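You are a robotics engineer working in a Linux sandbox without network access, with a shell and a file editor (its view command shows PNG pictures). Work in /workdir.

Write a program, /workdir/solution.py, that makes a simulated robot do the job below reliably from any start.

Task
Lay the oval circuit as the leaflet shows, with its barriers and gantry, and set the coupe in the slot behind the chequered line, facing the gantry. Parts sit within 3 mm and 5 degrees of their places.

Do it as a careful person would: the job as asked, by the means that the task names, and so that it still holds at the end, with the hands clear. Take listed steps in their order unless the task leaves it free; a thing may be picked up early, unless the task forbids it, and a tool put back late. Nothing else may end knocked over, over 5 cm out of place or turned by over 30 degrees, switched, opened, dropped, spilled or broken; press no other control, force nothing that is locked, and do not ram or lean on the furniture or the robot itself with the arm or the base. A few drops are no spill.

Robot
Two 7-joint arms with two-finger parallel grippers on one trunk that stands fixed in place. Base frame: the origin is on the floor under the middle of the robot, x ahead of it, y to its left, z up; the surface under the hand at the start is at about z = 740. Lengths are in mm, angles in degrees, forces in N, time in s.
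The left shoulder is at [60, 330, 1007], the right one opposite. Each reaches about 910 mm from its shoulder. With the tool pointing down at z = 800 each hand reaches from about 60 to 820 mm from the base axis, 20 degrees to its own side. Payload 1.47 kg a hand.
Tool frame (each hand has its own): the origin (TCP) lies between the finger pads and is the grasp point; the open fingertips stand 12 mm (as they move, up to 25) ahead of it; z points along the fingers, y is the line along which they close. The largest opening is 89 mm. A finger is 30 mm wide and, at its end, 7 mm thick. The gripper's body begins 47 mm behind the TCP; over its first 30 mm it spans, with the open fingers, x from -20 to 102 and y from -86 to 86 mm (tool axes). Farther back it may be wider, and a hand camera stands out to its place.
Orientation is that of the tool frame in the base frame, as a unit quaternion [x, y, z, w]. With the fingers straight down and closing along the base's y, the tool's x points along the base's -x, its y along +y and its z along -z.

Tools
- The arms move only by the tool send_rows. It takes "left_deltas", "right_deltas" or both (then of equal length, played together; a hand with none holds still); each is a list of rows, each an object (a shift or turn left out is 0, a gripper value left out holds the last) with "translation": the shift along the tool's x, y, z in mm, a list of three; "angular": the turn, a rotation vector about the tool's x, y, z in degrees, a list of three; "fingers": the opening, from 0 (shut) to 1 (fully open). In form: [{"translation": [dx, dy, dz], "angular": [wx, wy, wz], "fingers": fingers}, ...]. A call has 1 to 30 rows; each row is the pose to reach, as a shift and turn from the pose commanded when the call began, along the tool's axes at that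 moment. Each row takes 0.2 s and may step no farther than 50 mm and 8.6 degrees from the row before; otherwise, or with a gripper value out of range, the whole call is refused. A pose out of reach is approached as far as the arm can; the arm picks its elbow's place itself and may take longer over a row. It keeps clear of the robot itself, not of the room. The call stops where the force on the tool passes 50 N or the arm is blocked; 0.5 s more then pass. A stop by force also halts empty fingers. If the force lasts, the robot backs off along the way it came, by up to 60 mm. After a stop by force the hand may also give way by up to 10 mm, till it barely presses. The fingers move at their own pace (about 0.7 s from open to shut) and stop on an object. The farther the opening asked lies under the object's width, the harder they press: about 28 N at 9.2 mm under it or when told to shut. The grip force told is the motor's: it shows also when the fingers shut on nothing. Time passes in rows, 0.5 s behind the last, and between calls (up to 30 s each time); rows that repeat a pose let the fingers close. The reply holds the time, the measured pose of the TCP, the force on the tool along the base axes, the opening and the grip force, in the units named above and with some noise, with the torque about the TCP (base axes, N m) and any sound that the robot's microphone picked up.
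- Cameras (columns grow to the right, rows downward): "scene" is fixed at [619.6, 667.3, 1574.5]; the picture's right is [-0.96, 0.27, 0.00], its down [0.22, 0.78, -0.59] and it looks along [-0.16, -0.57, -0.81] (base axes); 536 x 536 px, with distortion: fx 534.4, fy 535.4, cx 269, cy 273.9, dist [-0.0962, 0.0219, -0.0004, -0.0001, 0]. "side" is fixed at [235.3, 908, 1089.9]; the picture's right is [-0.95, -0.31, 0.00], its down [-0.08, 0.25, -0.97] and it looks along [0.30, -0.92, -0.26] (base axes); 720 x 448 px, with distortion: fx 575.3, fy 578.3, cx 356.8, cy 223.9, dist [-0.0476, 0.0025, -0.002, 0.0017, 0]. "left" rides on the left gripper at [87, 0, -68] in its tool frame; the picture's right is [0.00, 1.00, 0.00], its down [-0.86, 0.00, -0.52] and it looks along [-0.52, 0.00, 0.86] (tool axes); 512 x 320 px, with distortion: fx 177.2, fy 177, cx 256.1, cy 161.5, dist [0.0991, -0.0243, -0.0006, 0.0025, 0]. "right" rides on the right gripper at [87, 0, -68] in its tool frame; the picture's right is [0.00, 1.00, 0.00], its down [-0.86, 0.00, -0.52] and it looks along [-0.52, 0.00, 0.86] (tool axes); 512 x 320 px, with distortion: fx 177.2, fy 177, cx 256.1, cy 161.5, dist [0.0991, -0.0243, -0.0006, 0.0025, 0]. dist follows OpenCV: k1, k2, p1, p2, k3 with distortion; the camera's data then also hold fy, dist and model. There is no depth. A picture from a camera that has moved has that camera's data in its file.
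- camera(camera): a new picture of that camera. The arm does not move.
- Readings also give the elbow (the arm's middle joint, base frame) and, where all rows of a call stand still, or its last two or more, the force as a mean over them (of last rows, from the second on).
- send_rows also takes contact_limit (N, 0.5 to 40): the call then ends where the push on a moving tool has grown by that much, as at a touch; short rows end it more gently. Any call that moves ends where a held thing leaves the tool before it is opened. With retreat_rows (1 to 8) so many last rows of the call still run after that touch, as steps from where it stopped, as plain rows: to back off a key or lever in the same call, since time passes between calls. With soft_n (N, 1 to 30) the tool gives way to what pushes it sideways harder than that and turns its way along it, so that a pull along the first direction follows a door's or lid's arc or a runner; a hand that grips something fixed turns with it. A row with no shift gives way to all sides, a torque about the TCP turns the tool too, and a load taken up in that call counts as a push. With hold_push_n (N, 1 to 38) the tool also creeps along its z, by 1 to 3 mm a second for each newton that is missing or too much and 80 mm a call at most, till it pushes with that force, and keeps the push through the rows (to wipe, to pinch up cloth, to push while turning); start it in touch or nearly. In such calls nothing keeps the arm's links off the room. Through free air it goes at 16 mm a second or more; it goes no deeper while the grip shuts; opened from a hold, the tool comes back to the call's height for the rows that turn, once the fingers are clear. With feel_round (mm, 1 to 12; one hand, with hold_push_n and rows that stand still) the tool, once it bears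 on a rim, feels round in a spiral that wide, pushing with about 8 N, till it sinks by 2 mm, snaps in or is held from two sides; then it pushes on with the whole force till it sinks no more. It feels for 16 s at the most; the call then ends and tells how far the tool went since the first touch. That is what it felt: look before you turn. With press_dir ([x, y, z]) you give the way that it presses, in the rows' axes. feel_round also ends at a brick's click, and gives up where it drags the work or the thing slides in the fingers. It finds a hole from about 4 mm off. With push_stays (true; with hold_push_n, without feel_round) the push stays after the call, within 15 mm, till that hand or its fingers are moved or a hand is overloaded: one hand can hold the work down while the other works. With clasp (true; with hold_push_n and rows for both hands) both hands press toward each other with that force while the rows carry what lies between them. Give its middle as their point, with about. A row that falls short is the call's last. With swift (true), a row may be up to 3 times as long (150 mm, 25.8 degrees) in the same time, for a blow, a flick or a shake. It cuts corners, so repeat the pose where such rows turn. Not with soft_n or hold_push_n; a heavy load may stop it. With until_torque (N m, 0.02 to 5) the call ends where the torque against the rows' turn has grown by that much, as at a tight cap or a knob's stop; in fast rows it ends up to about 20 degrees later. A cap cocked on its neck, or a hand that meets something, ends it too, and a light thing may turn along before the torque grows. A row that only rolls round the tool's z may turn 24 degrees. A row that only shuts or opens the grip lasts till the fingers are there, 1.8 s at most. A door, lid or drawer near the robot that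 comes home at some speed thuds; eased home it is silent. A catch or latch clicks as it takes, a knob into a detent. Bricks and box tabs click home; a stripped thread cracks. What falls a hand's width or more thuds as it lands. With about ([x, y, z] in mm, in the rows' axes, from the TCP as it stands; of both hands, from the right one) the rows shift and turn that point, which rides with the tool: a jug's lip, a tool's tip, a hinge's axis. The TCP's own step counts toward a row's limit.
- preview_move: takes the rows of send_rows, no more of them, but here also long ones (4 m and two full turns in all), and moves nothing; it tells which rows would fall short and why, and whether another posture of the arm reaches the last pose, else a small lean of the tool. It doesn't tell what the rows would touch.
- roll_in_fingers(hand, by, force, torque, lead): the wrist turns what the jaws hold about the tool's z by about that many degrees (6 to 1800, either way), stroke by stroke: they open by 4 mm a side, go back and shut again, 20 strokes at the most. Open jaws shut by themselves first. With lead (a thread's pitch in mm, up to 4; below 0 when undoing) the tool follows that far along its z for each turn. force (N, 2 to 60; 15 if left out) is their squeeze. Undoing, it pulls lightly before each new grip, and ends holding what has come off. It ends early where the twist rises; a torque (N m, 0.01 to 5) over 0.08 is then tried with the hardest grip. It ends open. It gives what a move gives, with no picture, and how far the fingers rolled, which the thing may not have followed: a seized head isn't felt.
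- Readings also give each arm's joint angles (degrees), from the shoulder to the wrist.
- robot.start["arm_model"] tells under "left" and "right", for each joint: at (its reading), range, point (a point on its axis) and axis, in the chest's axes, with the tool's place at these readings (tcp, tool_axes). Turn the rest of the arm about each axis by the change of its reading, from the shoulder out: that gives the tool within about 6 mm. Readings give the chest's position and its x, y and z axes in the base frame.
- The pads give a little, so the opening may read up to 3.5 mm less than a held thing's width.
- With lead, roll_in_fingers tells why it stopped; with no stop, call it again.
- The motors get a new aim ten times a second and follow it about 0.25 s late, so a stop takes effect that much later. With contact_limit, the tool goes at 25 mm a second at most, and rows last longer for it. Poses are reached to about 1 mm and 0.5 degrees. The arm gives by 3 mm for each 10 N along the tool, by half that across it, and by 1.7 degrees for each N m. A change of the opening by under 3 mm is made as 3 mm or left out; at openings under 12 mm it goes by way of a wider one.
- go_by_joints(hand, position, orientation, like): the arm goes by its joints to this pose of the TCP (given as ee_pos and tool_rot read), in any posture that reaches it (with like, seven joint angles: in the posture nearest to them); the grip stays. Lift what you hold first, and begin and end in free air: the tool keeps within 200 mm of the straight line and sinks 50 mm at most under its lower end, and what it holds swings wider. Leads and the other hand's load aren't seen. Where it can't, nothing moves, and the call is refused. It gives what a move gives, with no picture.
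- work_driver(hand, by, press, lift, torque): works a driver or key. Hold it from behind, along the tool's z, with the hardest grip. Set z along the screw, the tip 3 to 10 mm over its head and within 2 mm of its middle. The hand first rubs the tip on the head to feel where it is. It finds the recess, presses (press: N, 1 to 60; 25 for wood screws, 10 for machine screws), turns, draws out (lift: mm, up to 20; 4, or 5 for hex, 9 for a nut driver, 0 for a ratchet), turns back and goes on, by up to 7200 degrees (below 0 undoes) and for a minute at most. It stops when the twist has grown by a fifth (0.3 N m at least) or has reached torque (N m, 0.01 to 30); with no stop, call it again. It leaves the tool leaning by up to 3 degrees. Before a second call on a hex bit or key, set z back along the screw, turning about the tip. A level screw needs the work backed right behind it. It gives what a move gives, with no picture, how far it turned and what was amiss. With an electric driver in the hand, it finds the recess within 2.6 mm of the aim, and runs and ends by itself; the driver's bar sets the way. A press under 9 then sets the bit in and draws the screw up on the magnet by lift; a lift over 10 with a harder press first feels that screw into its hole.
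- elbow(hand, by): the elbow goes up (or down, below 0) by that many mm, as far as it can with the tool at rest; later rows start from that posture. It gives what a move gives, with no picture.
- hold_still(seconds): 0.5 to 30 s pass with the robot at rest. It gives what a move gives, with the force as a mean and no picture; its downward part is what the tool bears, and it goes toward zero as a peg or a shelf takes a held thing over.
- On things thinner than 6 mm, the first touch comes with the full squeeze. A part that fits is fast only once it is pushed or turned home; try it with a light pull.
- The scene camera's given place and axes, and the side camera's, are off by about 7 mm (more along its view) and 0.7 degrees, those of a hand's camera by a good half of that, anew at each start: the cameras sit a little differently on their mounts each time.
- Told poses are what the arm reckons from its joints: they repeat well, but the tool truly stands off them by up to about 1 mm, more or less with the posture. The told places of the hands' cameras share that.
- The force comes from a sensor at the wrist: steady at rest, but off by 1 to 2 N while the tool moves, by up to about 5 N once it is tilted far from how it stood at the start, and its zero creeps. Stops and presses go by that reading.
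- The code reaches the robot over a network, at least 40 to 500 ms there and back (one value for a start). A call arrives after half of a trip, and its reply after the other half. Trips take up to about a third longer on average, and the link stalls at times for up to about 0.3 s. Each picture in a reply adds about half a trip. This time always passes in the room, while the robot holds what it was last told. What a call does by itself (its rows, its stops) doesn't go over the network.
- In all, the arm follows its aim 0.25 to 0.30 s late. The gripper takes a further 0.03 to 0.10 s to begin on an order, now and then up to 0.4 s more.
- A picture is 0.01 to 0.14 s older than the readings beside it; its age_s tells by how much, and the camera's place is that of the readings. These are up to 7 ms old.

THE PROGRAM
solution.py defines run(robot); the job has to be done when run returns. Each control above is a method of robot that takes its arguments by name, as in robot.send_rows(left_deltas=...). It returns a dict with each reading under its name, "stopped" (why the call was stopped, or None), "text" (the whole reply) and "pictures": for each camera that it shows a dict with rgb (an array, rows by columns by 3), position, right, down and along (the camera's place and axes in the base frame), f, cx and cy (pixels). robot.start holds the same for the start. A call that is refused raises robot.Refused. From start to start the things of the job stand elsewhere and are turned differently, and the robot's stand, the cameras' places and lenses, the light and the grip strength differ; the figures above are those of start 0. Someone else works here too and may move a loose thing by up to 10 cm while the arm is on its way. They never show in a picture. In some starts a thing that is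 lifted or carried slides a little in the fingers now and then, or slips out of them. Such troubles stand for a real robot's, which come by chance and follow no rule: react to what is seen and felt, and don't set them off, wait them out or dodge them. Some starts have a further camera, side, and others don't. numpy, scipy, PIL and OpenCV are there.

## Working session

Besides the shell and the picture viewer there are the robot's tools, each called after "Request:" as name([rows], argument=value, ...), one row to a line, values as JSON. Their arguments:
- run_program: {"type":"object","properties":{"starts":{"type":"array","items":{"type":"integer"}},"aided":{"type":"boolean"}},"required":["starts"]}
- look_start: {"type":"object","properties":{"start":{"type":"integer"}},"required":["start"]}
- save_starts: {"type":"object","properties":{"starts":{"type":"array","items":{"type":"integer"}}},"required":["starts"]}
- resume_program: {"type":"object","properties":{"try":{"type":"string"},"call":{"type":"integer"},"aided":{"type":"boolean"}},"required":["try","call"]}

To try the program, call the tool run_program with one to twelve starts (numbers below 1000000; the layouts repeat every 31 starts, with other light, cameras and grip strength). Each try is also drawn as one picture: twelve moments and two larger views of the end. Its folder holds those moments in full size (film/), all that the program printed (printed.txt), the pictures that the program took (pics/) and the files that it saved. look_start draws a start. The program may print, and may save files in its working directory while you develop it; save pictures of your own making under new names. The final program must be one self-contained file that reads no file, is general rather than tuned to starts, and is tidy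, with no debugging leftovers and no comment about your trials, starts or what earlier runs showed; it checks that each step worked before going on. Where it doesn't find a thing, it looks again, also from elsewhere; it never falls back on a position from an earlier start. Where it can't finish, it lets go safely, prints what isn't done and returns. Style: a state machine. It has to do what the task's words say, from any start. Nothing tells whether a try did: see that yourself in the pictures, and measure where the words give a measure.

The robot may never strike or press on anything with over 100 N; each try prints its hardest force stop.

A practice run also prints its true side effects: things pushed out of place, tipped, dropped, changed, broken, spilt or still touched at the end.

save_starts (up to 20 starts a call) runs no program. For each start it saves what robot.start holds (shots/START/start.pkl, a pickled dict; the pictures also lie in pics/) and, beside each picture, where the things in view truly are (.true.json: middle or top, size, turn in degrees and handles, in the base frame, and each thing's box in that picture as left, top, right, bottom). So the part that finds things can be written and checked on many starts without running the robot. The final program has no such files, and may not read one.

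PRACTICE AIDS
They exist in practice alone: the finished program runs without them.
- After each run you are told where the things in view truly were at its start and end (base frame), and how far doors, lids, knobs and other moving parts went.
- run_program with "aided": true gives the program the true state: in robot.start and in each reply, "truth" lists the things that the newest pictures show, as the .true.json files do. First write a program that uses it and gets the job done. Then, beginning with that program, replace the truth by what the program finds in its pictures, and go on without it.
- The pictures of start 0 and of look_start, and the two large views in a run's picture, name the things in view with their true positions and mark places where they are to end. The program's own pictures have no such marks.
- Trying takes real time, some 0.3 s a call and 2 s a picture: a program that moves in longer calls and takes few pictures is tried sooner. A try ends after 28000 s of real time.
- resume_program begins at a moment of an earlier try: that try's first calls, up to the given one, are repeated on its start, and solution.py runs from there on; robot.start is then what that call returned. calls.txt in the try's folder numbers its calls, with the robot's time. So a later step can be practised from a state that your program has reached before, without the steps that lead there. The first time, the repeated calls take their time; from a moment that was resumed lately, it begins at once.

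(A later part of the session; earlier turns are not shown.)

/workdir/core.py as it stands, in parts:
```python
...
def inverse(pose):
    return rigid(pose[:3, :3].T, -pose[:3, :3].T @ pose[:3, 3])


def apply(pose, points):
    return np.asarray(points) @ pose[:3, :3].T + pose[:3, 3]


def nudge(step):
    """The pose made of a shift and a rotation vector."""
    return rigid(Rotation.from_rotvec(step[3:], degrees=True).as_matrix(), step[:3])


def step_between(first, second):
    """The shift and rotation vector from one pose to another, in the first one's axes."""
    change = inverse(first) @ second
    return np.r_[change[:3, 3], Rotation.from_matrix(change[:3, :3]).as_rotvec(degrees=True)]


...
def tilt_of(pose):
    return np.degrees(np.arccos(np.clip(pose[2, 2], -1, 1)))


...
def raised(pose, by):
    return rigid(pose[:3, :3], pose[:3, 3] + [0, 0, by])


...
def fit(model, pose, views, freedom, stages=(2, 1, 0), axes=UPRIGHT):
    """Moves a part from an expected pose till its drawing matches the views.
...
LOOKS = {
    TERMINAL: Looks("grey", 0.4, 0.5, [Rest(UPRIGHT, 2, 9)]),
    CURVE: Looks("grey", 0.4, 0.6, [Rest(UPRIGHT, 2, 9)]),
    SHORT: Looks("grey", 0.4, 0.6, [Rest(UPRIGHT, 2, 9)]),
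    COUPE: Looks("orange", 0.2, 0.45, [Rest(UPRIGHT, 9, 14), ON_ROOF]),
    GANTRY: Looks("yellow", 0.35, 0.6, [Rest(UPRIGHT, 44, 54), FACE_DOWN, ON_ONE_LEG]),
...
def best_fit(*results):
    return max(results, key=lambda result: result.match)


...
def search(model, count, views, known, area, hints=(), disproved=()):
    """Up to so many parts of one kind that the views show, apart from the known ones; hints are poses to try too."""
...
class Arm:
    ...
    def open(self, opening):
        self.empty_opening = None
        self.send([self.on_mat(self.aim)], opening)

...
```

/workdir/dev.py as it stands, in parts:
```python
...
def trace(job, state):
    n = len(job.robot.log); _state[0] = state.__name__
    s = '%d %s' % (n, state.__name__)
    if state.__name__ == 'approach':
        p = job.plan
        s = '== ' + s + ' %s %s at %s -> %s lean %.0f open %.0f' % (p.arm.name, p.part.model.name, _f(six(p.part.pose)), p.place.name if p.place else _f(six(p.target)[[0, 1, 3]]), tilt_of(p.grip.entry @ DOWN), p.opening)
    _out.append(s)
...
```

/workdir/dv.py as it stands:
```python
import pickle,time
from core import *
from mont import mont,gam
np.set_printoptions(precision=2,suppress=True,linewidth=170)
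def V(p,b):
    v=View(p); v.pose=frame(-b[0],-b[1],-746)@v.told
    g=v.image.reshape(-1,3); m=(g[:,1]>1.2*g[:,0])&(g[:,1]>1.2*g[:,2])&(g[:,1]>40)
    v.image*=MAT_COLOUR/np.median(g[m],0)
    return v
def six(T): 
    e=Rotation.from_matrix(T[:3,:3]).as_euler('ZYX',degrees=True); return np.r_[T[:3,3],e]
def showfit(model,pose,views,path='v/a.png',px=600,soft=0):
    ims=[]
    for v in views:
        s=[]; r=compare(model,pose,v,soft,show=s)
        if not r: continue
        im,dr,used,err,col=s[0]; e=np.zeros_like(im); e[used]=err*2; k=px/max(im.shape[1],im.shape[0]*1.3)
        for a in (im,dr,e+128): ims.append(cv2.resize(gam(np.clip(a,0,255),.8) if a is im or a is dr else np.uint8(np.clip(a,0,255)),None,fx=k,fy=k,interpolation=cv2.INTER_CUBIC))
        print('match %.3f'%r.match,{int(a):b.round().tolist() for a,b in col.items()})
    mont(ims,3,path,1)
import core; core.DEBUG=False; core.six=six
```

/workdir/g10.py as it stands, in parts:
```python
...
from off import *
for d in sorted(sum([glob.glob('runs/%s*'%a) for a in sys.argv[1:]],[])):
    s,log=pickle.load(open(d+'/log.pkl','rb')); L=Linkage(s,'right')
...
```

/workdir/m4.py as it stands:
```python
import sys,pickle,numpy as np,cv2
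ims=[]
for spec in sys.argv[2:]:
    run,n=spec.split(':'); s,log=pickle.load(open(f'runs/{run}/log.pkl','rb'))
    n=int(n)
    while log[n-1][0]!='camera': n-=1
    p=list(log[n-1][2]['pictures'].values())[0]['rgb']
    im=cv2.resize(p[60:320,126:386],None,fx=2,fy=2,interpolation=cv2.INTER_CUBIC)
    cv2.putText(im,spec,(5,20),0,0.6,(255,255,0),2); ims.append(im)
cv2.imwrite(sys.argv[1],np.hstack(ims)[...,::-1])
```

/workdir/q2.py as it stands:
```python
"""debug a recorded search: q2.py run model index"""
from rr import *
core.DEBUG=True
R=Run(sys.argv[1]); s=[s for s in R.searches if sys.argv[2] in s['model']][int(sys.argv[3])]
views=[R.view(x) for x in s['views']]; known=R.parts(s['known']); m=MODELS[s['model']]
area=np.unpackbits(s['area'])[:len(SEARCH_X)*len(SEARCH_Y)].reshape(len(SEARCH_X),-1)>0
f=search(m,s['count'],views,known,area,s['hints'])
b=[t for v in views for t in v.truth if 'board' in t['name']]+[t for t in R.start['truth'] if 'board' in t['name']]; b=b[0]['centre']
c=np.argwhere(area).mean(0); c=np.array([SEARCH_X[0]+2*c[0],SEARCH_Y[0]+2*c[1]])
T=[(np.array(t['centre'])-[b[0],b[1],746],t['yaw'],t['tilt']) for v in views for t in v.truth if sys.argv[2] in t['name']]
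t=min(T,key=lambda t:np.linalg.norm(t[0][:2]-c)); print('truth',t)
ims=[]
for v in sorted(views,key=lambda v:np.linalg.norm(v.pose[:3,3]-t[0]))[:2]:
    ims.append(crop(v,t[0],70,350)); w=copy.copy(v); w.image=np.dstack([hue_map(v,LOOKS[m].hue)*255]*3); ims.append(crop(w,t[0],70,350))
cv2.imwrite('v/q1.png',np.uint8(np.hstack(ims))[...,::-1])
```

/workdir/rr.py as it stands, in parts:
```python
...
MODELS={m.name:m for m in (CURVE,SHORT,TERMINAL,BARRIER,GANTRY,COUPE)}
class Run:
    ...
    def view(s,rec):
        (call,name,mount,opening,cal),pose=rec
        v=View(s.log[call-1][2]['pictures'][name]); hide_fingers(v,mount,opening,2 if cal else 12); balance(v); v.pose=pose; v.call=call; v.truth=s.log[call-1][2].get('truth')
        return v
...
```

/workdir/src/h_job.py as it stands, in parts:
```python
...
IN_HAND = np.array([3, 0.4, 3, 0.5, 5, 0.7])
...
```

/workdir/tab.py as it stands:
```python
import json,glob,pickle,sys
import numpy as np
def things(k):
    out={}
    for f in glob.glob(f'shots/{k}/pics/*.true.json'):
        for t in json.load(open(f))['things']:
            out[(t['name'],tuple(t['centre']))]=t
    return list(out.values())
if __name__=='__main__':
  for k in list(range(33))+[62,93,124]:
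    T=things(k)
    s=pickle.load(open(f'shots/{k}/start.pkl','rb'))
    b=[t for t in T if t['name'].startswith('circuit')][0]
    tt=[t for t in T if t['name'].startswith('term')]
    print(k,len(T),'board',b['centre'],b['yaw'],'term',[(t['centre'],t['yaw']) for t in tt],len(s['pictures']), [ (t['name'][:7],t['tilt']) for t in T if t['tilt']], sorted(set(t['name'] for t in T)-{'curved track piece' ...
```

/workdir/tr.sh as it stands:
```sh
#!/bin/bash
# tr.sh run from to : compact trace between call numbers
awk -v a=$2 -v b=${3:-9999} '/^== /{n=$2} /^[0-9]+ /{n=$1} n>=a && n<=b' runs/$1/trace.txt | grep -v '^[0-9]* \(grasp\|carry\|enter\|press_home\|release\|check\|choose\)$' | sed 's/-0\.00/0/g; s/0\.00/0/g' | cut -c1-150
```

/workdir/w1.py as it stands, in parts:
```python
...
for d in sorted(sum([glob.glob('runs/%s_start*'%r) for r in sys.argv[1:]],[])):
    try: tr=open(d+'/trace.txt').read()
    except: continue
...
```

View /workdir/v/a.png

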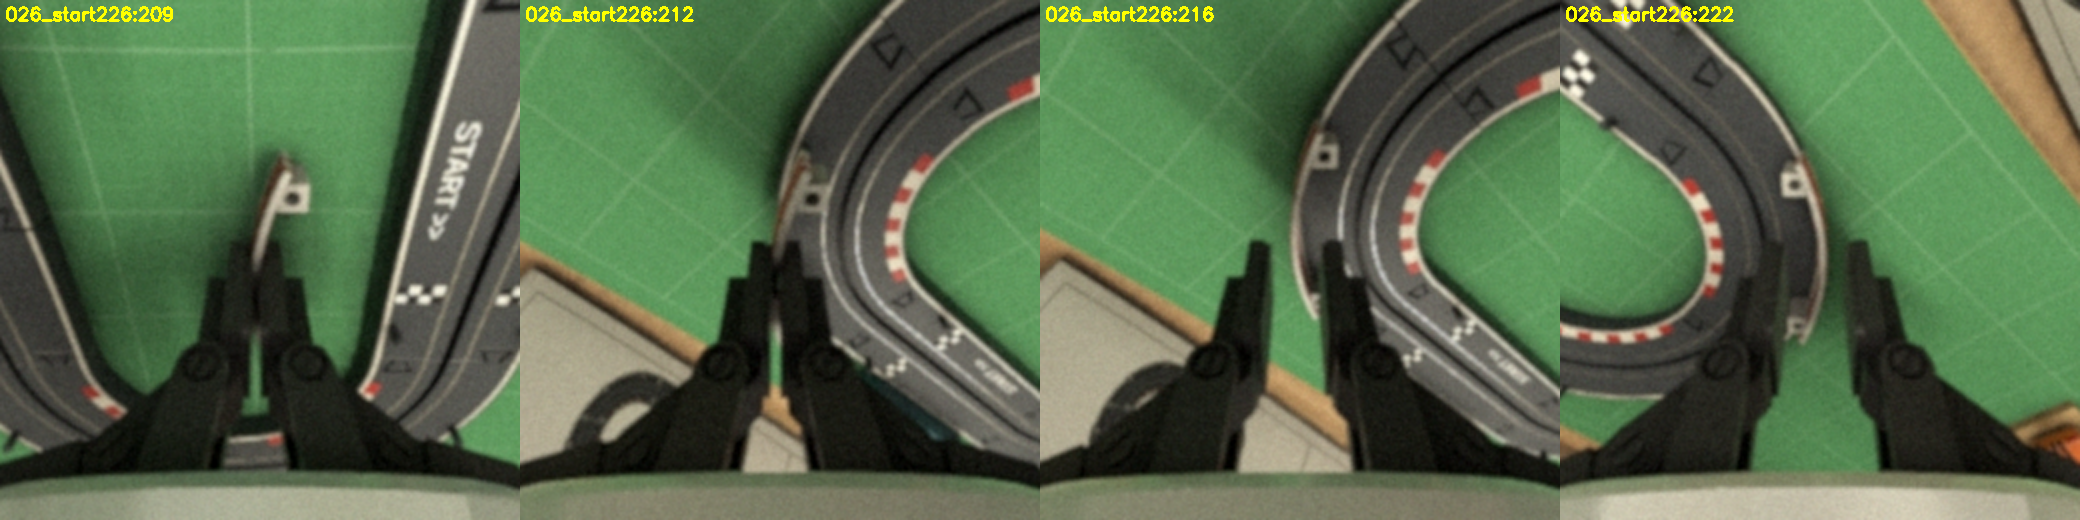

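```bash
cd /workdir; cat rr.py off.py; python q2.py 026_start226 barrier 1 | cut -c1-200 | tail -70
```

```text
"""rebuild recorded views of a run"""
from off import *
MODELS={m.name:m for m in (CURVE,SHORT,TERMINAL,BARRIER,GANTRY,COUPE)}
class Run:
    def __init__(s,name):
        s.name=name; d='runs/'+name
        s.start,s.log=pickle.load(open(d+'/log.pkl','rb')); s.records=pickle.load(open(d+'/records.pkl','rb')); s.searches=pickle.load(open(d+'/searches.pkl','rb'))
    def view(s,rec):
        (call,name,mount,opening,cal),pose=rec
        v=View(s.log[call-1][2]['pictures'][name]); hide_fingers(v,mount,opening,2 if cal else 12); balance(v); v.pose=pose; v.call=call; v.truth=s.log[call-1][2].get('truth')
        return v
    def parts(s,rec):
        out=[]
        for n,p,*pl in rec:
            q=Part(MODELS[n],p); q.place=pl[0] if pl else None; out.append(q)
        return out
def crop(v,point,r=45,px=500):
    c=v.pixels(np.array([point]))[0]; k=r*v.lens[0]/np.linalg.norm(np.array(point)-v.pose[:3,3])
    M=np.array([[px/2/k,0,px/2-c[0]*px/2/k],[0,px/2/k,px/2-c[1]*px/2/k]])
    return gam(np.clip(cv2.warpAffine(v.image,M,(px,px),flags=cv2.INTER_CUBIC),0,255),.8)
import pickle,sys,glob,time
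from dv import *
from tab import things
KIND={'curved track piece':(CURVE,frame(-1.2,-9.5)),'short track piece':(SHORT,frame()),'crash barrier':(BARRIER,frame(0,-7.7)),'start gantry':(GANTRY,frame()),'racing coupe':(COUPE,frame()),'terminal track':(TERMINAL,frame(0,-16.8))}
def truth_parts(T,board=None):
    b=board or [t for t in T if t['name']=='circuit work board'][0]['centre']
    out=[]
    for t in T:
        if t['name'] in KIND:
            m,o=KIND[t['name']]
            out.append((m,frame(t['centre'][0]-b[0],t['centre'][1]-b[1],t['foot_top_z'][0]-746 if not t['tilt'] else 0,t['yaw'])@o,t['tilt']))
    return out,b
class Replay:
    class Refused(Exception): pass
    def __init__(s,f):
        s.start,s.log=pickle.load(open(f,'rb'))
def replay_survey(f):
    R=Replay(f)
    arms=[Arm(R,n) for n in('left','right')]
    mat=find_mat([View(p) for p in R.start['pictures'].values()], NOMINAL_MAT, 240, range(-12, 13, 3))
    for a in arms:a.mat=mat
    views=[]
    for name,kw,r in R.log:
        if not isinstance(r,dict): continue
        if name=='camera':
            a=arms[kw['camera']=='right']; R.camera=lambda camera:r
            v=a.picture()
            if not views:
                shift=find_mat([v],np.eye(4),45,[0]); v.pose=inverse(shift)@v.pose
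            v.doubt=locate_camera(v,(8.0,1.5),(14,8,4,2,1.5,1.5))
            views.append(v); calibrate(arms,views)
            for a in arms: a.calibrated=False
        else:
            for a in arms:
                if a.name+'_ee_pos' in r: a.note(r)
    return arms,views
if __name__=='__main__':
  out={}
  for f in sorted(glob.glob('runs/008_start*/log.pkl')):
    k=int(f.split('start')[1].split('/')[0]); t=time.time()
    arms,views=replay_survey(f)
    res=np.array([step_between(arms[0].mat @ v.pose, v.told @ inverse(v.arm.told_mount) @ v.arm.mount) for v in views])
    print(k,'doubt',np.array([v.doubt for v in views]),'mat',arms[0].mat[:2,3]-truth_parts(things(k))[1][:2],round(yaw_of(arms[0].mat),2),'res',abs(res).max(0),round(time.time()-t,1))
    for v in views: v.arm=v.arm.name
    out[k]=views
  pickle.dump(out,open('survey.pkl','wb'))
       coloured 0.63 shown 1.00 lowest -29.9 inside 0.00
     barrier [ 179.  -172.     0.   -82.5    0.     0. ] [ 177.69 -161.38  -15.04  -88.17   14.65  -16.42] 0.23 1843 0.0 False
       coloured 0.60 shown 1.00 lowest -0.0 inside 0.00
     barrier [ 179.  -172.     0.   127.5    0.     0. ] [ 175.34 -166.42   -0.    128.45   -0.      0.  ] 0.01 1542 0.0 False
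       coloured 0.50 shown 1.00 lowest -0.0 inside 0.00
     barrier [ 173.   -188.     16.05  -60.      0.    -90.  ] [ 168.98 -201.13   16.05  -80.02   -0.    -90.  ] 0.0 2211 0.0 False
       coloured 0.45 shown 1.00 lowest -0.0 inside 0.00
     barrier [ 187.   -180.     16.05  120.      0.    -90.  ] [ 185.97 -202.71   16.05  102.86    0.    -90.  ] 0.01 2086 0.0 False
       coloured 0.25 shown 1.00 lowest -0.0 inside 0.00
     barrier [ 173.   -188.     16.05  157.5     0.    -90.  ] [ 165.86 -193.37   16.05  139.74    0.    -90.  ] 0.01 2314 0.0 False
       coloured 0.31 shown 1.00 lowest -0.0 inside 0.00
     barrier [ 189.  -184.     1.2  -52.5    0.    90. ] [ 186.41 -200.72    1.2   -63.86    0.     90.  ] 0.02 1024 0.0 False
       coloured 0.33 shown 1.00 lowest -9.4 inside 0.00
     barrier [ 177.  -192.     1.2  120.     0.    90. ] [ 167.34 -199.36   -4.76   86.87    4.37  101.6 ] 0.26 860 0.0 False
       coloured 0.47 shown 1.00 lowest -0.0 inside 0.00
     barrier [ 185.  -208.     1.2  135.    -0.    90. ] [ 197.46 -224.61    1.2   170.76   -0.     90.  ] 0.22 853 0.0 False
       coloured 0.59 shown 1.00 lowest 0.0 inside 0.00
     barrier [ 177.  -192.     1.2   30.     0.    90. ] [ 175.52 -192.64    1.2    27.95   -0.     90.  ] -0.03 905 0.0 False
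       coloured 0.74 shown 1.00 lowest -0.0 inside 0.00
     barrier [ 189.  -184.     1.2   37.5    0.    90. ] [ 188.82 -183.97    1.2    38.11    0.     90.  ] -0.01 838 0.0 True
       coloured 0.38 shown 1.00 lowest -0.0 inside 0.00
     barrier [ 185.  -208.     1.2 -135.     0.    90. ] [ 179.22 -192.01    1.2   -94.54    0.     90.  ] 0.18 993 0.0 False
       coloured 0.39 shown 1.00 lowest -0.2 inside 0.15
     barrier [123.  -8.  10.  75.   0.   0.] [117.35 -20.73   6.55  56.74   9.64   6.85] 0.19 467 0.15 False
       coloured 0.12 shown 1.00 lowest 10.0 inside 0.08
     barrier [ 115.  -262.    10.   142.5    0.     0. ] [ 113.76 -259.36   10.    145.34   -0.      0.  ] 0.02 880 0.08 False
       coloured 0.24 shown 1.00 lowest 10.0 inside 0.11
     barrier [ 115.  -262.    10.   -67.5    0.     0. ] [ 119.   -265.78   10.    -68.3    -0.     -0.  ] 0.01 1164 0.11 False
       coloured 0.20 shown 1.00 lowest 10.0 inside 0.37
     barrier [123.    -2.    26.05 -67.5    0.   -90.  ] [121.21  -6.53  26.05 -60.16  -0.   -90.  ] 0.01 737 0.37 False
       coloured 0.16 shown 1.00 lowest 10.0 inside 0.35
     barrier [137.     4.    26.05 112.5    0.   -90.  ] [135.05   0.31  26.05 122.16  -0.   -90.  ] -0.0 721 0.35 False
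       coloured 0.11 shown 1.00 lowest 10.0 inside 0.06
     barrier [121.   10.   11.2 112.5   0.   90. ] [120.82  20.12  11.2   90.49   0.    90.  ] 0.0 564 0.06 False
truth (array([  65., -139.,   18.]), 45.0, 0)
```

```bash
cd /workdir; cat > w2.py <<'E'
"""failed pecks' heights, examine's seen"""
import glob,re,numpy as np,collections
Z=collections.defaultdict(list);S=collections.defaultdict(list)
for d in sorted(sum([glob.glob('runs/%s_start*'%r) for r in ('018','022','023','025','026')],[])):
    if d.endswith('026_start226'): continue
    m=None;st=None
    for l in open(d+'/trace.txt'):
        if l.startswith('=='): m=re.search(r'approach \w+ (\w+)',l).group(1); st='approach'
        elif l[0].isdigit(): st=l.split()[1]
        elif 'peck ' in l:
            z=float(re.findall(r'\[(.*?)\]',l)[2].split()[2])
            if 'True' in l: Z[m].append(z)
        elif 'examine' in l:
            g=re.search(r'examine (\w+)[\w ]*? (-?[\d.]+) (\d+) ',l); 
            if float(g.group(2))>0.45: S[g.group(1),st].append(int(g.group(3)))
for k,v in Z.items(): print(k,np.sort(v).round(1))
for k,v in sorted(S.items()): print(k,len(v),np.sort(v)[:5],np.median(v))
E
python w2.py
cat > w3.py <<'E'
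"""load looks of non-track parts: px, match before/after, truth"""
from rr import *
for d in sorted(sum([glob.glob('runs/%s*'%a) for a in sys.argv[1:]],[])):
    try: R=Run(d[5:])
    except Exception: continue
    b=[t for r in [R.start]+[r for _,_,r in R.log if isinstance(r,dict)] for t in r.get('truth') or [] if 'board' in t['name']]
    if not b: continue
    b=np.array(b[0]['centre'][:2]+[746])
    tr=open(d+'/trace.txt').read(); loads=re.findall(r'load (\S+) (\d+) \[(.*?)\] px (\S+)',tr); k=-1
    for rec in R.records:
        if rec['kind']!='load': continue
        k+=1
        name,pose,_=rec['parts'][rec['part']]
        if name not in('barrier','gantry','coupe'): continue
        m,seen,step,px=loads[k]; step=np.array(step.split(),float); px=float(px)
        if px>3: pose=pose@inverse(nudge(step))
        v=R.view(rec['views'][0]); M=MODELS[name]
        T=[t for t in v.truth or [] if name in t['name']]
        if not T: continue
        mid=apply(pose,M.middle); t=min(T,key=lambda t:np.linalg.norm(t['centre']-b-mid)); e=pose[:3,:3].T@(t['centre']-b-mid)
        c=fit(M,pose,[v],np.array([.7,.4,.7,.3,.7,.5]),(1,0))
        print(d[5:].replace('_start','s'),rec['call'],name,rec['state'][:5],'px %.1f fit %s tight %.2f'%(px,m,c.match),'true',e.round(0),'tilt %s/%.0f'%(t['tilt'],tilt_of(pose)),step.round(1) if px>2 else '')
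E
sed -i '2i import re' w3.py; python w3.py 018 022 023 025 026 > v/w3.txt; wc -l v/w3.txt; awk '$6>2' v/w3.txt
```

```text
curve [-1.  -0.4 -0.2 -0.2 -0.1 -0.1 -0.1 -0.1 -0.1 -0.  -0.   0.   0.   0.1
  0.1  0.1  0.1  0.1  0.2  0.2  0.2  0.2  0.2  0.2  0.2  0.4]
gantry [-2.  -1.7  0.2  0.4  0.6  0.7  0.7  0.8  0.8  0.8  0.8  0.8  0.9  0.9
  0.9  0.9  1.   1.   1.4]
short [-0.1 -0.  -0.   0.1  0.1  0.1  0.1  0.2  0.2  0.2  0.2  0.3  0.3  0.3
  0.3  0.4  0.4  0.5  0.5  0.5  0.5  0.6  0.6  0.6  0.6  0.7  0.7  0.7
  0.9  1.1  1.4]
barrier [-0.1  0.   0.3  0.3  0.7  0.8  1.3  1.8  2.5  2.6]
coupe [-3.  -3.  -2.9 -2.9 -2.9 -2.7 -2.6 -2.6 -1.  -0.5 -0.4 -0.4 -0.4 -0.4
 -0.4 -0.3 -0.3 -0.   0.2  0.2  0.2  0.4  0.4  0.5  0.5  0.5  0.6  0.6
  0.6  0.7  0.7  0.7  0.8]
('barrier', 'approach') 291 [1033 1106 1159 1169 1172] 1472.0
('barrier', 'check') 240 [ 953 1016 1029 1150 1157] 1448.0
('barrier', 'inspect') 265 [867 967 981 988 995] 1446.0
('coupe', 'approach') 82 [3566 3692 3720 3731 3742] 4128.0
('coupe', 'check') 65 [1548 1596 1661 1665 1691] 4104.0
('coupe', 'inspect') 68 [2733 2736 2741 2745 2789] 3301.0
('curve', 'approach') 229 [13233 13834 13891 13933 14028] 16013.0
('curve', 'check') 218 [12616 13194 13424 13464 13477] 15409.0
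('curve', 'inspect') 272 [7417 7502 7546 7816 7844] 10260.5
('gantry', 'approach') 75 [ 469 1147 1367 2160 2360] 3523.0
('gantry', 'check') 59 [754 858 870 902 910] 3001.0
('gantry', 'inspect') 68 [1178 1249 1276 1281 1293] 2713.5
('short', 'approach') 182 [6490 6748 6753 6767 6793] 7664.5
('short', 'check') 178 [3941 4872 5054 5293 5308] 7049.5
('short', 'inspect') 136 [2948 2981 3036 3037 3042] 5120.5
663 v/w3.txt
018s14 387 barrier carry px 2.1 fit 0.55 tight 0.54 true [0. 1. 1.] tilt 0/0 [ 0.5 -0.3  2.9  0.   1.8  0.2]
018s21 316 barrier carry px 3.5 fit 0.85 tight 0.84 true [0. 0. 1.] tilt 3/0 [ 0.2 -0.4  2.8  1.1 -3.9 -0.8]
018s21 398 coupe enter px 4.1 fit 0.43 tight 0.14 true [ 0. -0. -1.] tilt 0/0 [15.7 -0.9  8.4  0.7 -8.6 -3.2]
022s158 356 coupe enter px 2.5 fit 0.63 tight 0.62 true [ 1. -1. -4.] tilt 4/0 [-1.2  0.1 -1.8  1.   3.6  0.3]
022s165 181 barrier carry px 2.9 fit 0.60 tight 0.58 true [-0.  1. -1.] tilt 3/0 [ 0.4  0.4  1.9  1.2 -3.1 -0. ]
022s167 392 coupe carry px 2.1 fit 0.63 tight 0.62 true [ 1. -0. -3.] tilt 4/0 [-0.4  0.  -2.  -0.1  3.9  0.3]
022s182 607 coupe enter px 2.8 fit 0.64 tight 0.63 true [ 1. -0. -4.] tilt 7/0 [ 1.   0.1 -1.8  0.1 -7.6  0.5]
022s182 678 coupe enter px 2.7 fit 0.44 tight 0.41 true [ 1. -1. -2.] tilt 0/0 [-9.2  0.  -8.2  0.2  0.   0.1]
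022s183 298 coupe enter px 5.0 fit 0.31 tight 0.22 true [-0. -1. -3.] tilt 0/0 [-21.3  -0.4 -11.4   0.2   3.2  -1.1]
022s184 357 coupe enter px 4.1 fit 0.30 tight 0.19 true [ 1. -1. -1.] tilt 0/0 [-6.8  0.4 -1.6  1.1 12.4 -0.6]
022s185 343 coupe enter px 7.0 fit 0.32 tight 0.27 true [ 1.  0. -2.] tilt 0/0 [-22.5   0.2 -19.3   2.4  -3.6  -0.7]
023s157 190 barrier carry px 2.4 fit 0.62 tight 0.77 true [-0.  0.  0.] tilt 0/0 [-4.  -0.2  2.  -0.8  4.7  1.2]
023s165 190 barrier carry px 2.4 fit 0.61 tight 0.61 true [-1.  1. -1.] tilt 3/0 [ 0.   0.4  1.8  0.9 -2.5 -0. ]
023s168 244 barrier carry px 2.1 fit 0.84 tight 0.84 true [-0.  1. -1.] tilt 0/0 [ 1.  -0.1  3.  -0.2  1.5  0. ]
025s213 254 barrier enter px 2.3 fit 0.91 tight 0.90 true [ 0.  0. -0.] tilt 0/0 [ 1.  -0.1  3.7  0.2  1.6 -0.2]
025s213 296 barrier carry px 2.5 fit 0.97 tight 0.96 true [ 0. -0. -0.] tilt 1/0 [ 0.5 -0.2  4.1  0.7 -3.  -0.3]
025s213 298 barrier enter px 2.8 fit 0.97 tight 0.97 true [-0. -0.  0.] tilt 1/0 [ 0.7 -0.2  4.2  0.7 -4.  -0.4]
025s216 236 barrier carry px 2.8 fit 0.63 tight 0.70 true [ 0. -0. -1.] tilt 0/0 [-5.1  0.3  3.4 -1.5  6.   1.7]
025s221 271 barrier enter px 2.3 fit 0.83 tight 0.82 true [ 0.  0. -1.] tilt 0/0 [ 1.6 -0.4  3.4 -0.1  1.4  0.5]
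026s212 288 barrier carry px 2.3 fit 0.77 tight 0.78 true [ 0. -0.  1.] tilt 2/0 [-0.1 -0.2  2.   0.6 -0.2 -0.4]
026s224 247 barrier carry px 2.2 fit 0.82 tight 0.82 true [ 0.  1. -0.] tilt 0/0 [ 1.4 -0.1  3.3  0.2  1.2 -0.3]
026s224 249 barrier enter px 2.7 fit 0.89 tight 0.88 true [ 0. -0.  1.] tilt 0/0 [ 1.5 -0.1  3.9  0.3  1.5 -0.3]
026s224 293 barrier carry px 2.2 fit 0.85 tight 0.84 true [-0.  0. -0.] tilt 0/0 [-1.1 -0.2  3.1  0.2 -1.4 -0.1]
026s224 314 gantry carry px 2.8 fit 0.00 tight 0.00 true [ 1. -0. -9.] tilt 0/0 [  1.6   0.3  -3.1   0.1 -10.   -0. ]
026s224 316 gantry enter px 2.5 fit 0.00 tight 0.00 true [-0.  0. -9.] tilt 0/0 [ 2.6 -0.  -0.3 -0.2 -7.1 -0.2]
026s224 350 gantry enter px 2.5 fit 0.00 tight 0.00 true [ 0.  0. -9.] tilt 0/0 [ 2.5 -0.  -0.8 -0.3 -7.5 -0.2]
026s224 418 gantry carry px 3.3 fit 0.00 tight 0.00 true [ 0. -1. -8.] tilt 0/0 [-3.2 -0.2 -1.7  0.  11.4  0. ]
026s226 212 barrier carry px 4.0 fit 0.68 tight 0.78 true [ 0.  0. -1.] tilt 0/0 [-5.8 -0.1  2.1 -0.8  7.6  1.3]
026s226 641 barrier carry px 2.1 fit 0.90 tight 0.90 true [-1. -0. -0.] tilt 0/0 [ 0.7 -0.1  3.1  0.   1.7 -0.2]
026s226 797 barrier enter px 3.9 fit 0.50 tight 0.45 true [1. 0. 0.] tilt 2/1 [-1.  -0.1  4.5 -0.  -2.2  0.1]
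026s226 879 barrier enter px 3.0 fit 0.93 tight 0.93 true [-0. -0.  1.] tilt 1/1 [ 0.7 -0.5  5.9  0.   1.4 -0.5]
026s226 1204 barrier enter px 2.5 fit 0.61 tight 0.69 true [-1.  1.  1.] tilt 1/0 [-3.1 -0.2  4.5  0.3 -0.3 -0. ]
```

```bash
cd /workdir; grep gantry v/w3.txt | awk '{print $1,$2,$4,$6,$8,$10,$12,$13,$14,$15,$16,$17}' | sort -k5 -n | awk 'NR<12 || NR%15==0'; ./tr.sh 026_start224 305 440 | cut -c1-170 | grep -v refresh
```

```text
026s224 314 carry 2.8 0.00 0.00 [ 1. -0. -9.] tilt 0/0
026s224 316 enter 2.5 0.00 0.00 [-0. 0. -9.] tilt 0/0 [
026s224 350 enter 2.5 0.00 0.00 [ 0. 0. -9.] tilt 0/0
026s224 418 carry 3.3 0.00 0.00 [ 0. -1. -8.] tilt 0/0
018s14 425 carry 0.8 0.53 0.52 [-1. 0. -0.] tilt 0/0 
018s14 427 enter 0.8 0.53 0.53 [-0. -0. 0.] tilt 0/0 
018s22 387 enter 0.4 0.59 0.59 [-1. -0. -1.] tilt 0/0 
025s217 343 enter 0.3 0.59 0.59 [-0. -0. -0.] tilt 0/0 
018s17 490 carry 0.4 0.60 0.60 [-0. -0. -0.] tilt 0/0 
023s180 312 enter 0.2 0.60 0.59 [1. 0. 0.] tilt 0/0 
022s180 301 enter 0.2 0.61 0.61 [0. 0. 0.] tilt 0/0 
025s217 341 carry 0.3 0.62 0.63 [-1. -1. -0.] tilt 0/0 
025s218 275 carry 0.4 0.66 0.67 [-1. -0. -1.] tilt 0/0 
026s212 311 enter 0.2 0.67 0.66 [ 0. -0. 0.] tilt 0/0
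026s225 340 carry 0.4 0.69 0.69 [-1. -1. -0.] tilt 0/0 
023s161 292 enter 0.2 0.72 0.72 [-0. -0. 0.] tilt 1/0 
025s220 284 carry 0.2 0.75 0.76 [ 0. -0. 0.] tilt 0/0
026s224 438 enter 0.3 0.78 0.78 [ 0. -1. 0.] tilt 0/0
    hold 57.00 0.82 3848 [-0.14 0 0.37 0 -0.01 0] [0.12 -0.09 0 0 0 -0.08]
    path 25 39.05
    load 0 3758 [1.60 0.30 -3.08 0.10 -10.0 -0.04] px 2.79
    host terminal track 0.60 3724 [0.74 0.17 0.01] [0.03 0.07 0.01]
    load 0 3908 [2.61 -0.05 -0.31 -0.24 -7.10 -0.20] px 2.48
    host terminal track 0.60 3392 [-0.08 0.02 -0.02] [-0.05 0.09 -0.02]
    peck [0 0] [0.26 -0.12 2.72] [0.36 -0.12 0.82] True 0.40
    peck [-0.50 0.25] [-0.54 -0.10 2.42] [-0.36 -0.43 0.82] True 0
    peck [0.25 1.00] [-0.22 0.95 2.52] [0.86 1.42 0.92] True 0.10
    peck [-0.50 0.75] [-0.48 0.78 2.12] [-0.46 0.80 0.62] True 0.10
    peck [1.00 0] [0.85 -0.13 2.62] [1.00 -0.03 0.92] True 0
    peck [0.50 -1.25] [0.50 -1.78 2.72] [0.23 -1.75 0.72] True 0.10
    peck [-1.25 -0.25] [-1.48 -0.63 3.02] [-1.34 -0.73 0.42] True 0.30
    peck [-1.50 0.50] [-1.36 0.63 2.92] [-1.34 0.81 0.72] True 0.40
347 retry
    load 0 3888 [2.51 -0.01 -0.76 -0.30 -7.54 -0.19] px 2.48
    host terminal track 0.58 3444 [-0.92 -0.70 -0.16] [-0.89 -0.63 -0.15]
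    peck [0 0] [0 0.83 2.80] [0.68 0.61 1.00] True 0
    peck [-0.25 -0.25] [-0.73 -0.20 2.40] [0.05 0.48 1.40] True 0.40
    peck [0.25 -0.75] [0.41 -0.55 2.50] [0.89 -1.12 0.80] True -0.20
    peck [-0.75 0] [-0.68 -0.50 2.60] [-0.83 -0.70 0.90] True -0.10
    peck [0.50 -0.50] [0.61 -0.10 2.50] [0.87 -0.20 0.80] True -0.10
    peck [-1.00 0.50] [-0.66 0.52 2.70] [-0.63 0.60 0.90] True -0.10
    peck [-0.25 -1.25] [-0.63 -1.08 2.40] [-0.65 -1.60 1.00] True -0.10
    peck [0 1.75] [-0.47 1.66 3.50] [0.41 1.83 0.80] True 0.20
381 retry
    SETBACK it did not go in
382 divert
    path 21 36.96
383 set_down
    examine gantry 0.85 3013 [0.25 -49.9 0 -179.9 0 0] [0.02 0.82 0 0 0 0.06]
390 review
== 407 approach left gantry at [0.25 -49.9 0 -179.9 0 0] -> gantry lean 0 open 74
    examine gantry 0.85 3903 [0.42 -50.0 0 -179.8 0 0] [-0.16 0.07 0 0 0 0.04]
    hold 57.00 0.82 2647 [-0.33 0 -0.35 0 0.13 0] [0.45 0.12 0 0 0 0.06]
    path 22 36.75
    load 0 3775 [-3.19 -0.15 -1.67 0.03 11.4 0.05] px 3.32
    host terminal track 0.73 16797 [-1.29 0 -0.07] [-1.25 0.08 -0.07]
418 divert
    path 23 49.42
419 set_down
    examine gantry 0.81 2873 [-4.80 -49.4 0 -180.0 0 0] [5.40 -0.59 0 0 0 -0.08]
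== 426 approach left gantry at [-4.80 -49.4 0 -180.0 0 0] -> gantry lean 0 open 74
    examine gantry 0.84 3844 [-4.78 -49.4 0 179.9 0 0] [-0.02 0 0 0 0 -0.16]
    hold 57.00 0.82 2448 [0.36 0 -0.54 0 -0.12 0] [-0.09 0.06 0 0 0 0.11]
    path 22 36.76
    load 0.77 3766 [0.60 -0.19 -0.75 -0.33 0.29 -0.25] px 0.28
    host terminal track 0.73 17085 [-0.10 0.02 0.01] [-1.35 0.10 -0.06]
    load 0.78 3774 [0.54 -0.31 -0.65 -0.46 0.25 -0.38] px 0.29
    host terminal track 0.72 19936 [0.04 -0.06 0.01] [-1.31 0.04 -0.05]
    peck [0 0] [0.42 0.20 3.04] [0.62 0.30 -3.26] False -0.30
    seat [-1.48 0.61 0.22 0.14 -0.18 -0.20] [0.20 -0.50 0.20] True
```

```bash
cd /workdir; for s in 212 222 223 224 225; do echo $s; grep -E "FAKE|ends|straighten|AMISS" runs/026_start$s/trace.txt | tr '\n' ';' | cut -c1-400; echo; done; python sm.py 026 | cut -c1-200; python m4.py v/a.png 026_start224:311 026_start224:314 026_start224:316 026_start224:418
```

```text
212
    ends [0.09 -0.31] [0.45 -0.22];    FAKE -1 [4.26 0.81];    ends [0.22 -0.27] [4.41 0.78];397 straighten;    ends [0.22 -0.27] [4.41 0.78];    ends [0.21 -0.32] [-0.02 0.40];

222
    ends [0.29 -0.31] [0.51 0.11];    FAKE -1 [-3.89 0.88];    ends [0.04 -0.08] [-3.46 1.38];398 straighten;    ends [0.04 -0.08] [-3.46 1.38];    ends [-0.05 0.05] [-0.26 1.13];

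223
    ends [-0.05 -0.04] [0.25 0.74];    FAKE -1 [2.89 -1.05];    ends [0.00 -0.23] [3.05 -0.08];380 straighten;    ends [0.00 -0.23] [3.05 -0.08];    ends [0.01 -0.27] [-0.00 0.72];

224
    ends [-0.15 0.18] [0.26 0.80];    FAKE -1 [-3.68 2.02];    ends [0.07 0.72] [-3.23 2.53];507 straighten;    ends [0.07 0.72] [-3.23 2.53];    ends [0.23 0.83] [0.18 0.53];

225
    ends [0.66 0.17] [1.18 0.57];    FAKE -1 [-1.30 2.77];    ends [0.56 0.38] [-0.40 2.62];410 straighten;    ends [0.56 0.38] [-0.40 2.62];    ends [0.57 0.32] [-0.12 -0.20];

212 calls 420 appr 16 pecks 14 slip 0 lose 1 setb 0 retry 0 divert 0 amiss 0 | OK  racingco d1.3 a1 t0; curvedtr d1.1 a0 t0
222 calls 421 appr 16 pecks 13 slip 2 lose 2 setb 0 retry 0 divert 0 amiss 0 | BAD shorttr d2.5 a0 t0; shorttr d2.1 a1 t0
223 calls 403 appr 14 pecks 15 slip 0 lose 0 setb 0 retry 0 divert 0 amiss 0 | OK  racingco d1.3 a0 t0; curvedtr d1.1 a0 t0
224 calls 530 appr 17 pecks 29 slip 3 lose 3 setb 1 retry 2 divert 2 amiss 0 | BAD shorttr d2.5 a1 t0; crashba d2.3 a0 t0
225 calls 434 appr 17 pecks 14 slip 1 lose 2 setb 0 retry 0 divert 0 amiss 0 | OK  curvedtr d1.7 a0 t0; startga d1.4 a0 t0
226 calls 1876 appr 33 pecks 156 slip 0 lose 14 setb 16 retry 18 divert 19 amiss 0 | BAD crashba d150.1 a90 t0; crashba d3.2 a0 t0
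```

View /workdir/v/a.png

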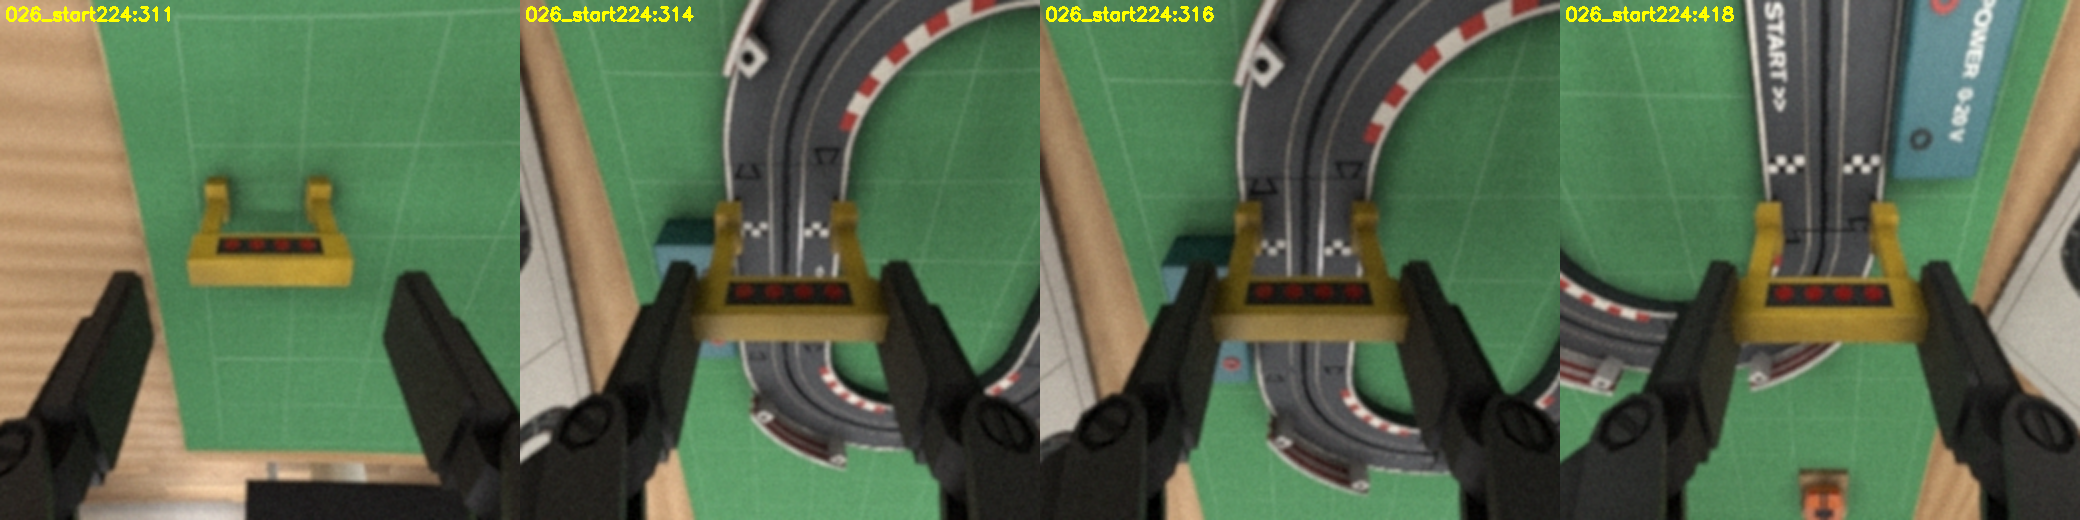

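```bash
cd /workdir; python tt.py 026_start224 305 320 gantry | cut -c1-160;  python tt.py 026_start224 412 422 gantry | cut -c1-160
```

```text
305 go l 0 [ 76.2 365.6 134.5] [-120.    0.    0.] o 16.6 g 0.0 F [0.0, -0.1, -0.3]  
306 cam [([75, 365, 28], 0, 0)]
307 se l 11 [ 75.3 365.7  86.9] [180.  -0.  -0.] o 74.0 g 0.0 F [0.1, -0.3, 0.0]  
308 cam =
309 se l 1 [ 75.2 365.   79.3] [180.  -0.  -0.] o 74.0 g 0.1 F [0.1, -0.2, 0.0]  
310 se l 5 [ 76.  365.7  54.9] [180.  -0.  -0.] o 74.0 g 0.1 F [0.1, -0.1, -0.1]  
311 se l 1 [ 75.9 365.7  54.9] [180.  -0.  -0.] o 57.0 g 19.7 F [0.0, -0.2, 0.0]  
312 cam [([75, 366, 28], 0, 0)]
313 se l 25 [ 75.6 -46.7  91.7] [90. -0. -0.] o 57.0 g 19.8 F [-0.2, -0.4, -0.5]  
314 cam [([75, -46, 55], -90, 0)]
315 se l 2 [ 74.7 -46.1  77.1] [90. -0. -0.] o 57.0 g 19.9 F [0.1, -0.3, -0.3]  
316 cam [([75, -45, 41], -90, 0)]
317 se l 1 [ 74.8 -46.2  76. ] [90. -0. -0.] o 57.0 g 19.7 F [0.2, -0.3, -0.2]  
318 se l 1 [ 75.5 -47.   76.3] [90. -0. -0.] o 57.0 g 19.8 F [0.0, -0.1, -0.2]  
319 se l 4 [ 75.6 -47.   74.4] [90. -0. -0.] o 57.0 g 20.1 F [0.0, -0.3, 0.4] stopped in row 4 (left hand): the forc 
320 se l 1 [ 75.4 -46.9  76.5] [90. -0. -0.] o 57.0 g 19.7 F [0.1, -0.3, -0.3]  
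412 cam [([0, -50, 28], -180, 0)]
413 se l 1 [  1.6 -50.2  79.8] [-180.   -0.   -0.] o 74.0 g 0.1 F [0.2, -0.5, -0.2]  
414 se l 5 [  1.3 -50.2  56. ] [-180.   -0.   -0.] o 74.0 g 0.1 F [0.2, -0.3, -0.1]  
415 se l 1 [  1.3 -50.2  56.2] [-180.   -0.   -0.] o 57.0 g 20.1 F [0.2, -0.4, 0.2]  
416 cam =
417 se l 22 [ 75.8 -45.1  93.1] [-90.  -0.   0.] o 57.0 g 19.5 F [0.0, -0.4, -0.6]  
418 cam [([75, -46, 57], -90, 0)]
419 se l 23 [  8.7 -49.4  79.9] [-180.  -11.   -0.] o 57.0 g 19.9 F [0.3, -0.5, -0.2]  
420 se l 2 [  8.4 -49.5  64.8] [180. -11.   0.] o 57.0 g 19.7 F [0.5, -0.4, -0.2]  
421 se l 7 [  8.7 -49.6  64.6] [180. -11.   0.] o 57.0 g 19.5 F [0.4, -0.6, 0.1] stopped in row 3 (left hand): the forc 
422 se l 1 [  8.6 -49.5  64.6] [180. -11.   0.] o 69.9 g 0.0 F [0.4, -0.5, -0.1]  
```

```bash
cd /workdir; cat > w4.py <<'E'
"""load looks: steady vs best-of-wide"""
from rr import *
import re
STEADY=np.array([.7,.4,.7,.3,.7,.5])
for d in sorted(sum([glob.glob('runs/%s*'%a) for a in sys.argv[1:]],[])):
    try: R=Run(d[5:])
    except Exception: continue
    b=[t for r in [R.start]+[r for _,_,r in R.log if isinstance(r,dict)] for t in r.get('truth') or [] if 'board' in t['name']]
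    if not b: continue
    b=np.array(b[0]['centre'][:2]+[746])
    tr=open(d+'/trace.txt').read(); loads=re.findall(r'load (\S+) (\d+) \[(.*?)\] px (\S+)',tr); k=-1
    for rec in R.records:
        if rec['kind']!='load': continue
        k+=1
        name,pose,_=rec['parts'][rec['part']]; M=MODELS[name]
        if name=='coupe' and rec['state']!='carry': continue
        m,seen,step,px=loads[k]; step=np.array(step.split(),float); px=float(px)
        if px>3 or (M.ends and float(m)>LOOKS[M].good): pose=pose@inverse(nudge(step))
        v=R.view(rec['views'][0]); hold=inverse(rec['tool'])@pose
        T=[t for t in v.truth or [] if name.split()[0][:5] in t['name']]
        if not T: continue
        mid=apply(pose,M.middle); t=min(T,key=lambda t:np.linalg.norm(t['centre']-b-mid)); e=pose[:3,:3].T@(t['centre']-b-mid)
        c=fit(M,pose,[v],STEADY,(1,0),hold)
        r=fit(M,pose,[v],IN_HAND,(1,0),hold)
        if r.match<LOOKS[M].good:
            r=best_fit(r,*(fit(M,raised(pose,-z),[v],3*IN_HAND,(3,2,1,0),hold) for z in (0,5,10)))
        print(d[5:].replace('_start','s'),rec['call'],name.split()[0],rec['state'][:5],'steady %.2f best %.2f gain %.2f'%(c.match,r.match,r.match-c.match),'true',e.round(0),'tilt %s/%.0f'%(t['tilt'],tilt_of(pose)),step_between(pose,r.pose).round(1),flush=True)
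E
nproc; for r in 018 022 023 025 026; do OMP_NUM_THREADS=1 python w4.py $r > v/w4_$r.txt 2>&1 & done; wait; cat v/w4_0*.txt > v/w4.txt; wc -l v/w4.txt; awk '$6<0.5 || $10>0.06' v/w4.txt | sort -k3,3 -k10n
```

```text
2
1281 v/w4.txt
026s226 797 barrier enter steady 0.45 best 0.50 gain 0.05 true [1. 0. 0.] tilt 2/1 [-1.  -0.1  4.5 -0.  -2.2  0.1]
018s21 396 coupe carry steady 0.44 best 0.43 gain -0.01 true [ 0. -0. -2.] tilt 0/0 [-0.4 -0.1 -0.4 -0.2  1.3  0.1]
022s184 355 coupe carry steady 0.46 best 0.45 gain -0.01 true [ 2. -0. -1.] tilt 0/0 [ 0.3 -0.1 -0.3 -0.  -0.6  0. ]
022s178 334 coupe carry steady 0.46 best 0.46 gain 0.00 true [-0. -0. -2.] tilt 0/0 [-0.8 -0.  -0.4  0.   2.  -0.1]
022s183 296 coupe carry steady 0.43 best 0.43 gain 0.00 true [-1. -0. -2.] tilt 0/0 [-0.8 -0.1 -0.5 -0.3  1.7  0.1]
025s215 353 coupe carry steady 0.40 best 0.39 gain -0.00 true [-0. -0. -3.] tilt 0/0 [ 0.1 -0.2 -0.1 -0.4  1.   0.3]
025s217 363 coupe carry steady 0.48 best 0.48 gain 0.00 true [ 0.  0. -2.] tilt 0/0 [-1.2  0.1 -1.1  0.2  0.5 -0. ]
025s220 308 coupe carry steady 0.48 best 0.48 gain 0.00 true [ 1.  0. -1.] tilt 0/0 [ 0.5  0.1  0.3  0.3  0.7 -0.1]
023s163 348 coupe carry steady 0.39 best 0.39 gain 0.01 true [ 1.  0. -1.] tilt 0/0 [ 0.3  0.1 -0.1  0.4  2.2 -0.1]
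023s183 326 coupe carry steady 0.45 best 0.47 gain 0.02 true [ 1. -0. -2.] tilt 0/0 [ 0.4 -0.   0.2  0.   1.1  0.1]
023s159 332 coupe carry steady 0.38 best 0.52 gain 0.15 true [ 1. -1. -2.] tilt 0/0 [-1.  -0.5 -1.  -1.1 -2.5  0.7]
026s224 350 gantry enter steady 0.00 best 0.71 gain 0.71 true [ 0.  0. -9.] tilt 0/0 [ 0.6  0.4 -9.2  0.5 -0.7 -0.4]
026s224 316 gantry enter steady 0.00 best 0.72 gain 0.72 true [-0.  0. -9.] tilt 0/0 [ 0.7  0.3 -9.1  0.4 -0.7 -0.2]
026s224 314 gantry carry steady 0.00 best 0.73 gain 0.73 true [ 1. -0. -9.] tilt 0/0 [ 0.1  0.4 -9.3  0.4 -0.2 -0.2]
026s224 418 gantry carry steady 0.00 best 0.81 gain 0.81 true [ 0. -1. -8.] tilt 0/0 [ 0.2 -0.2 -8.3 -0.2  0.  -0.2]
```

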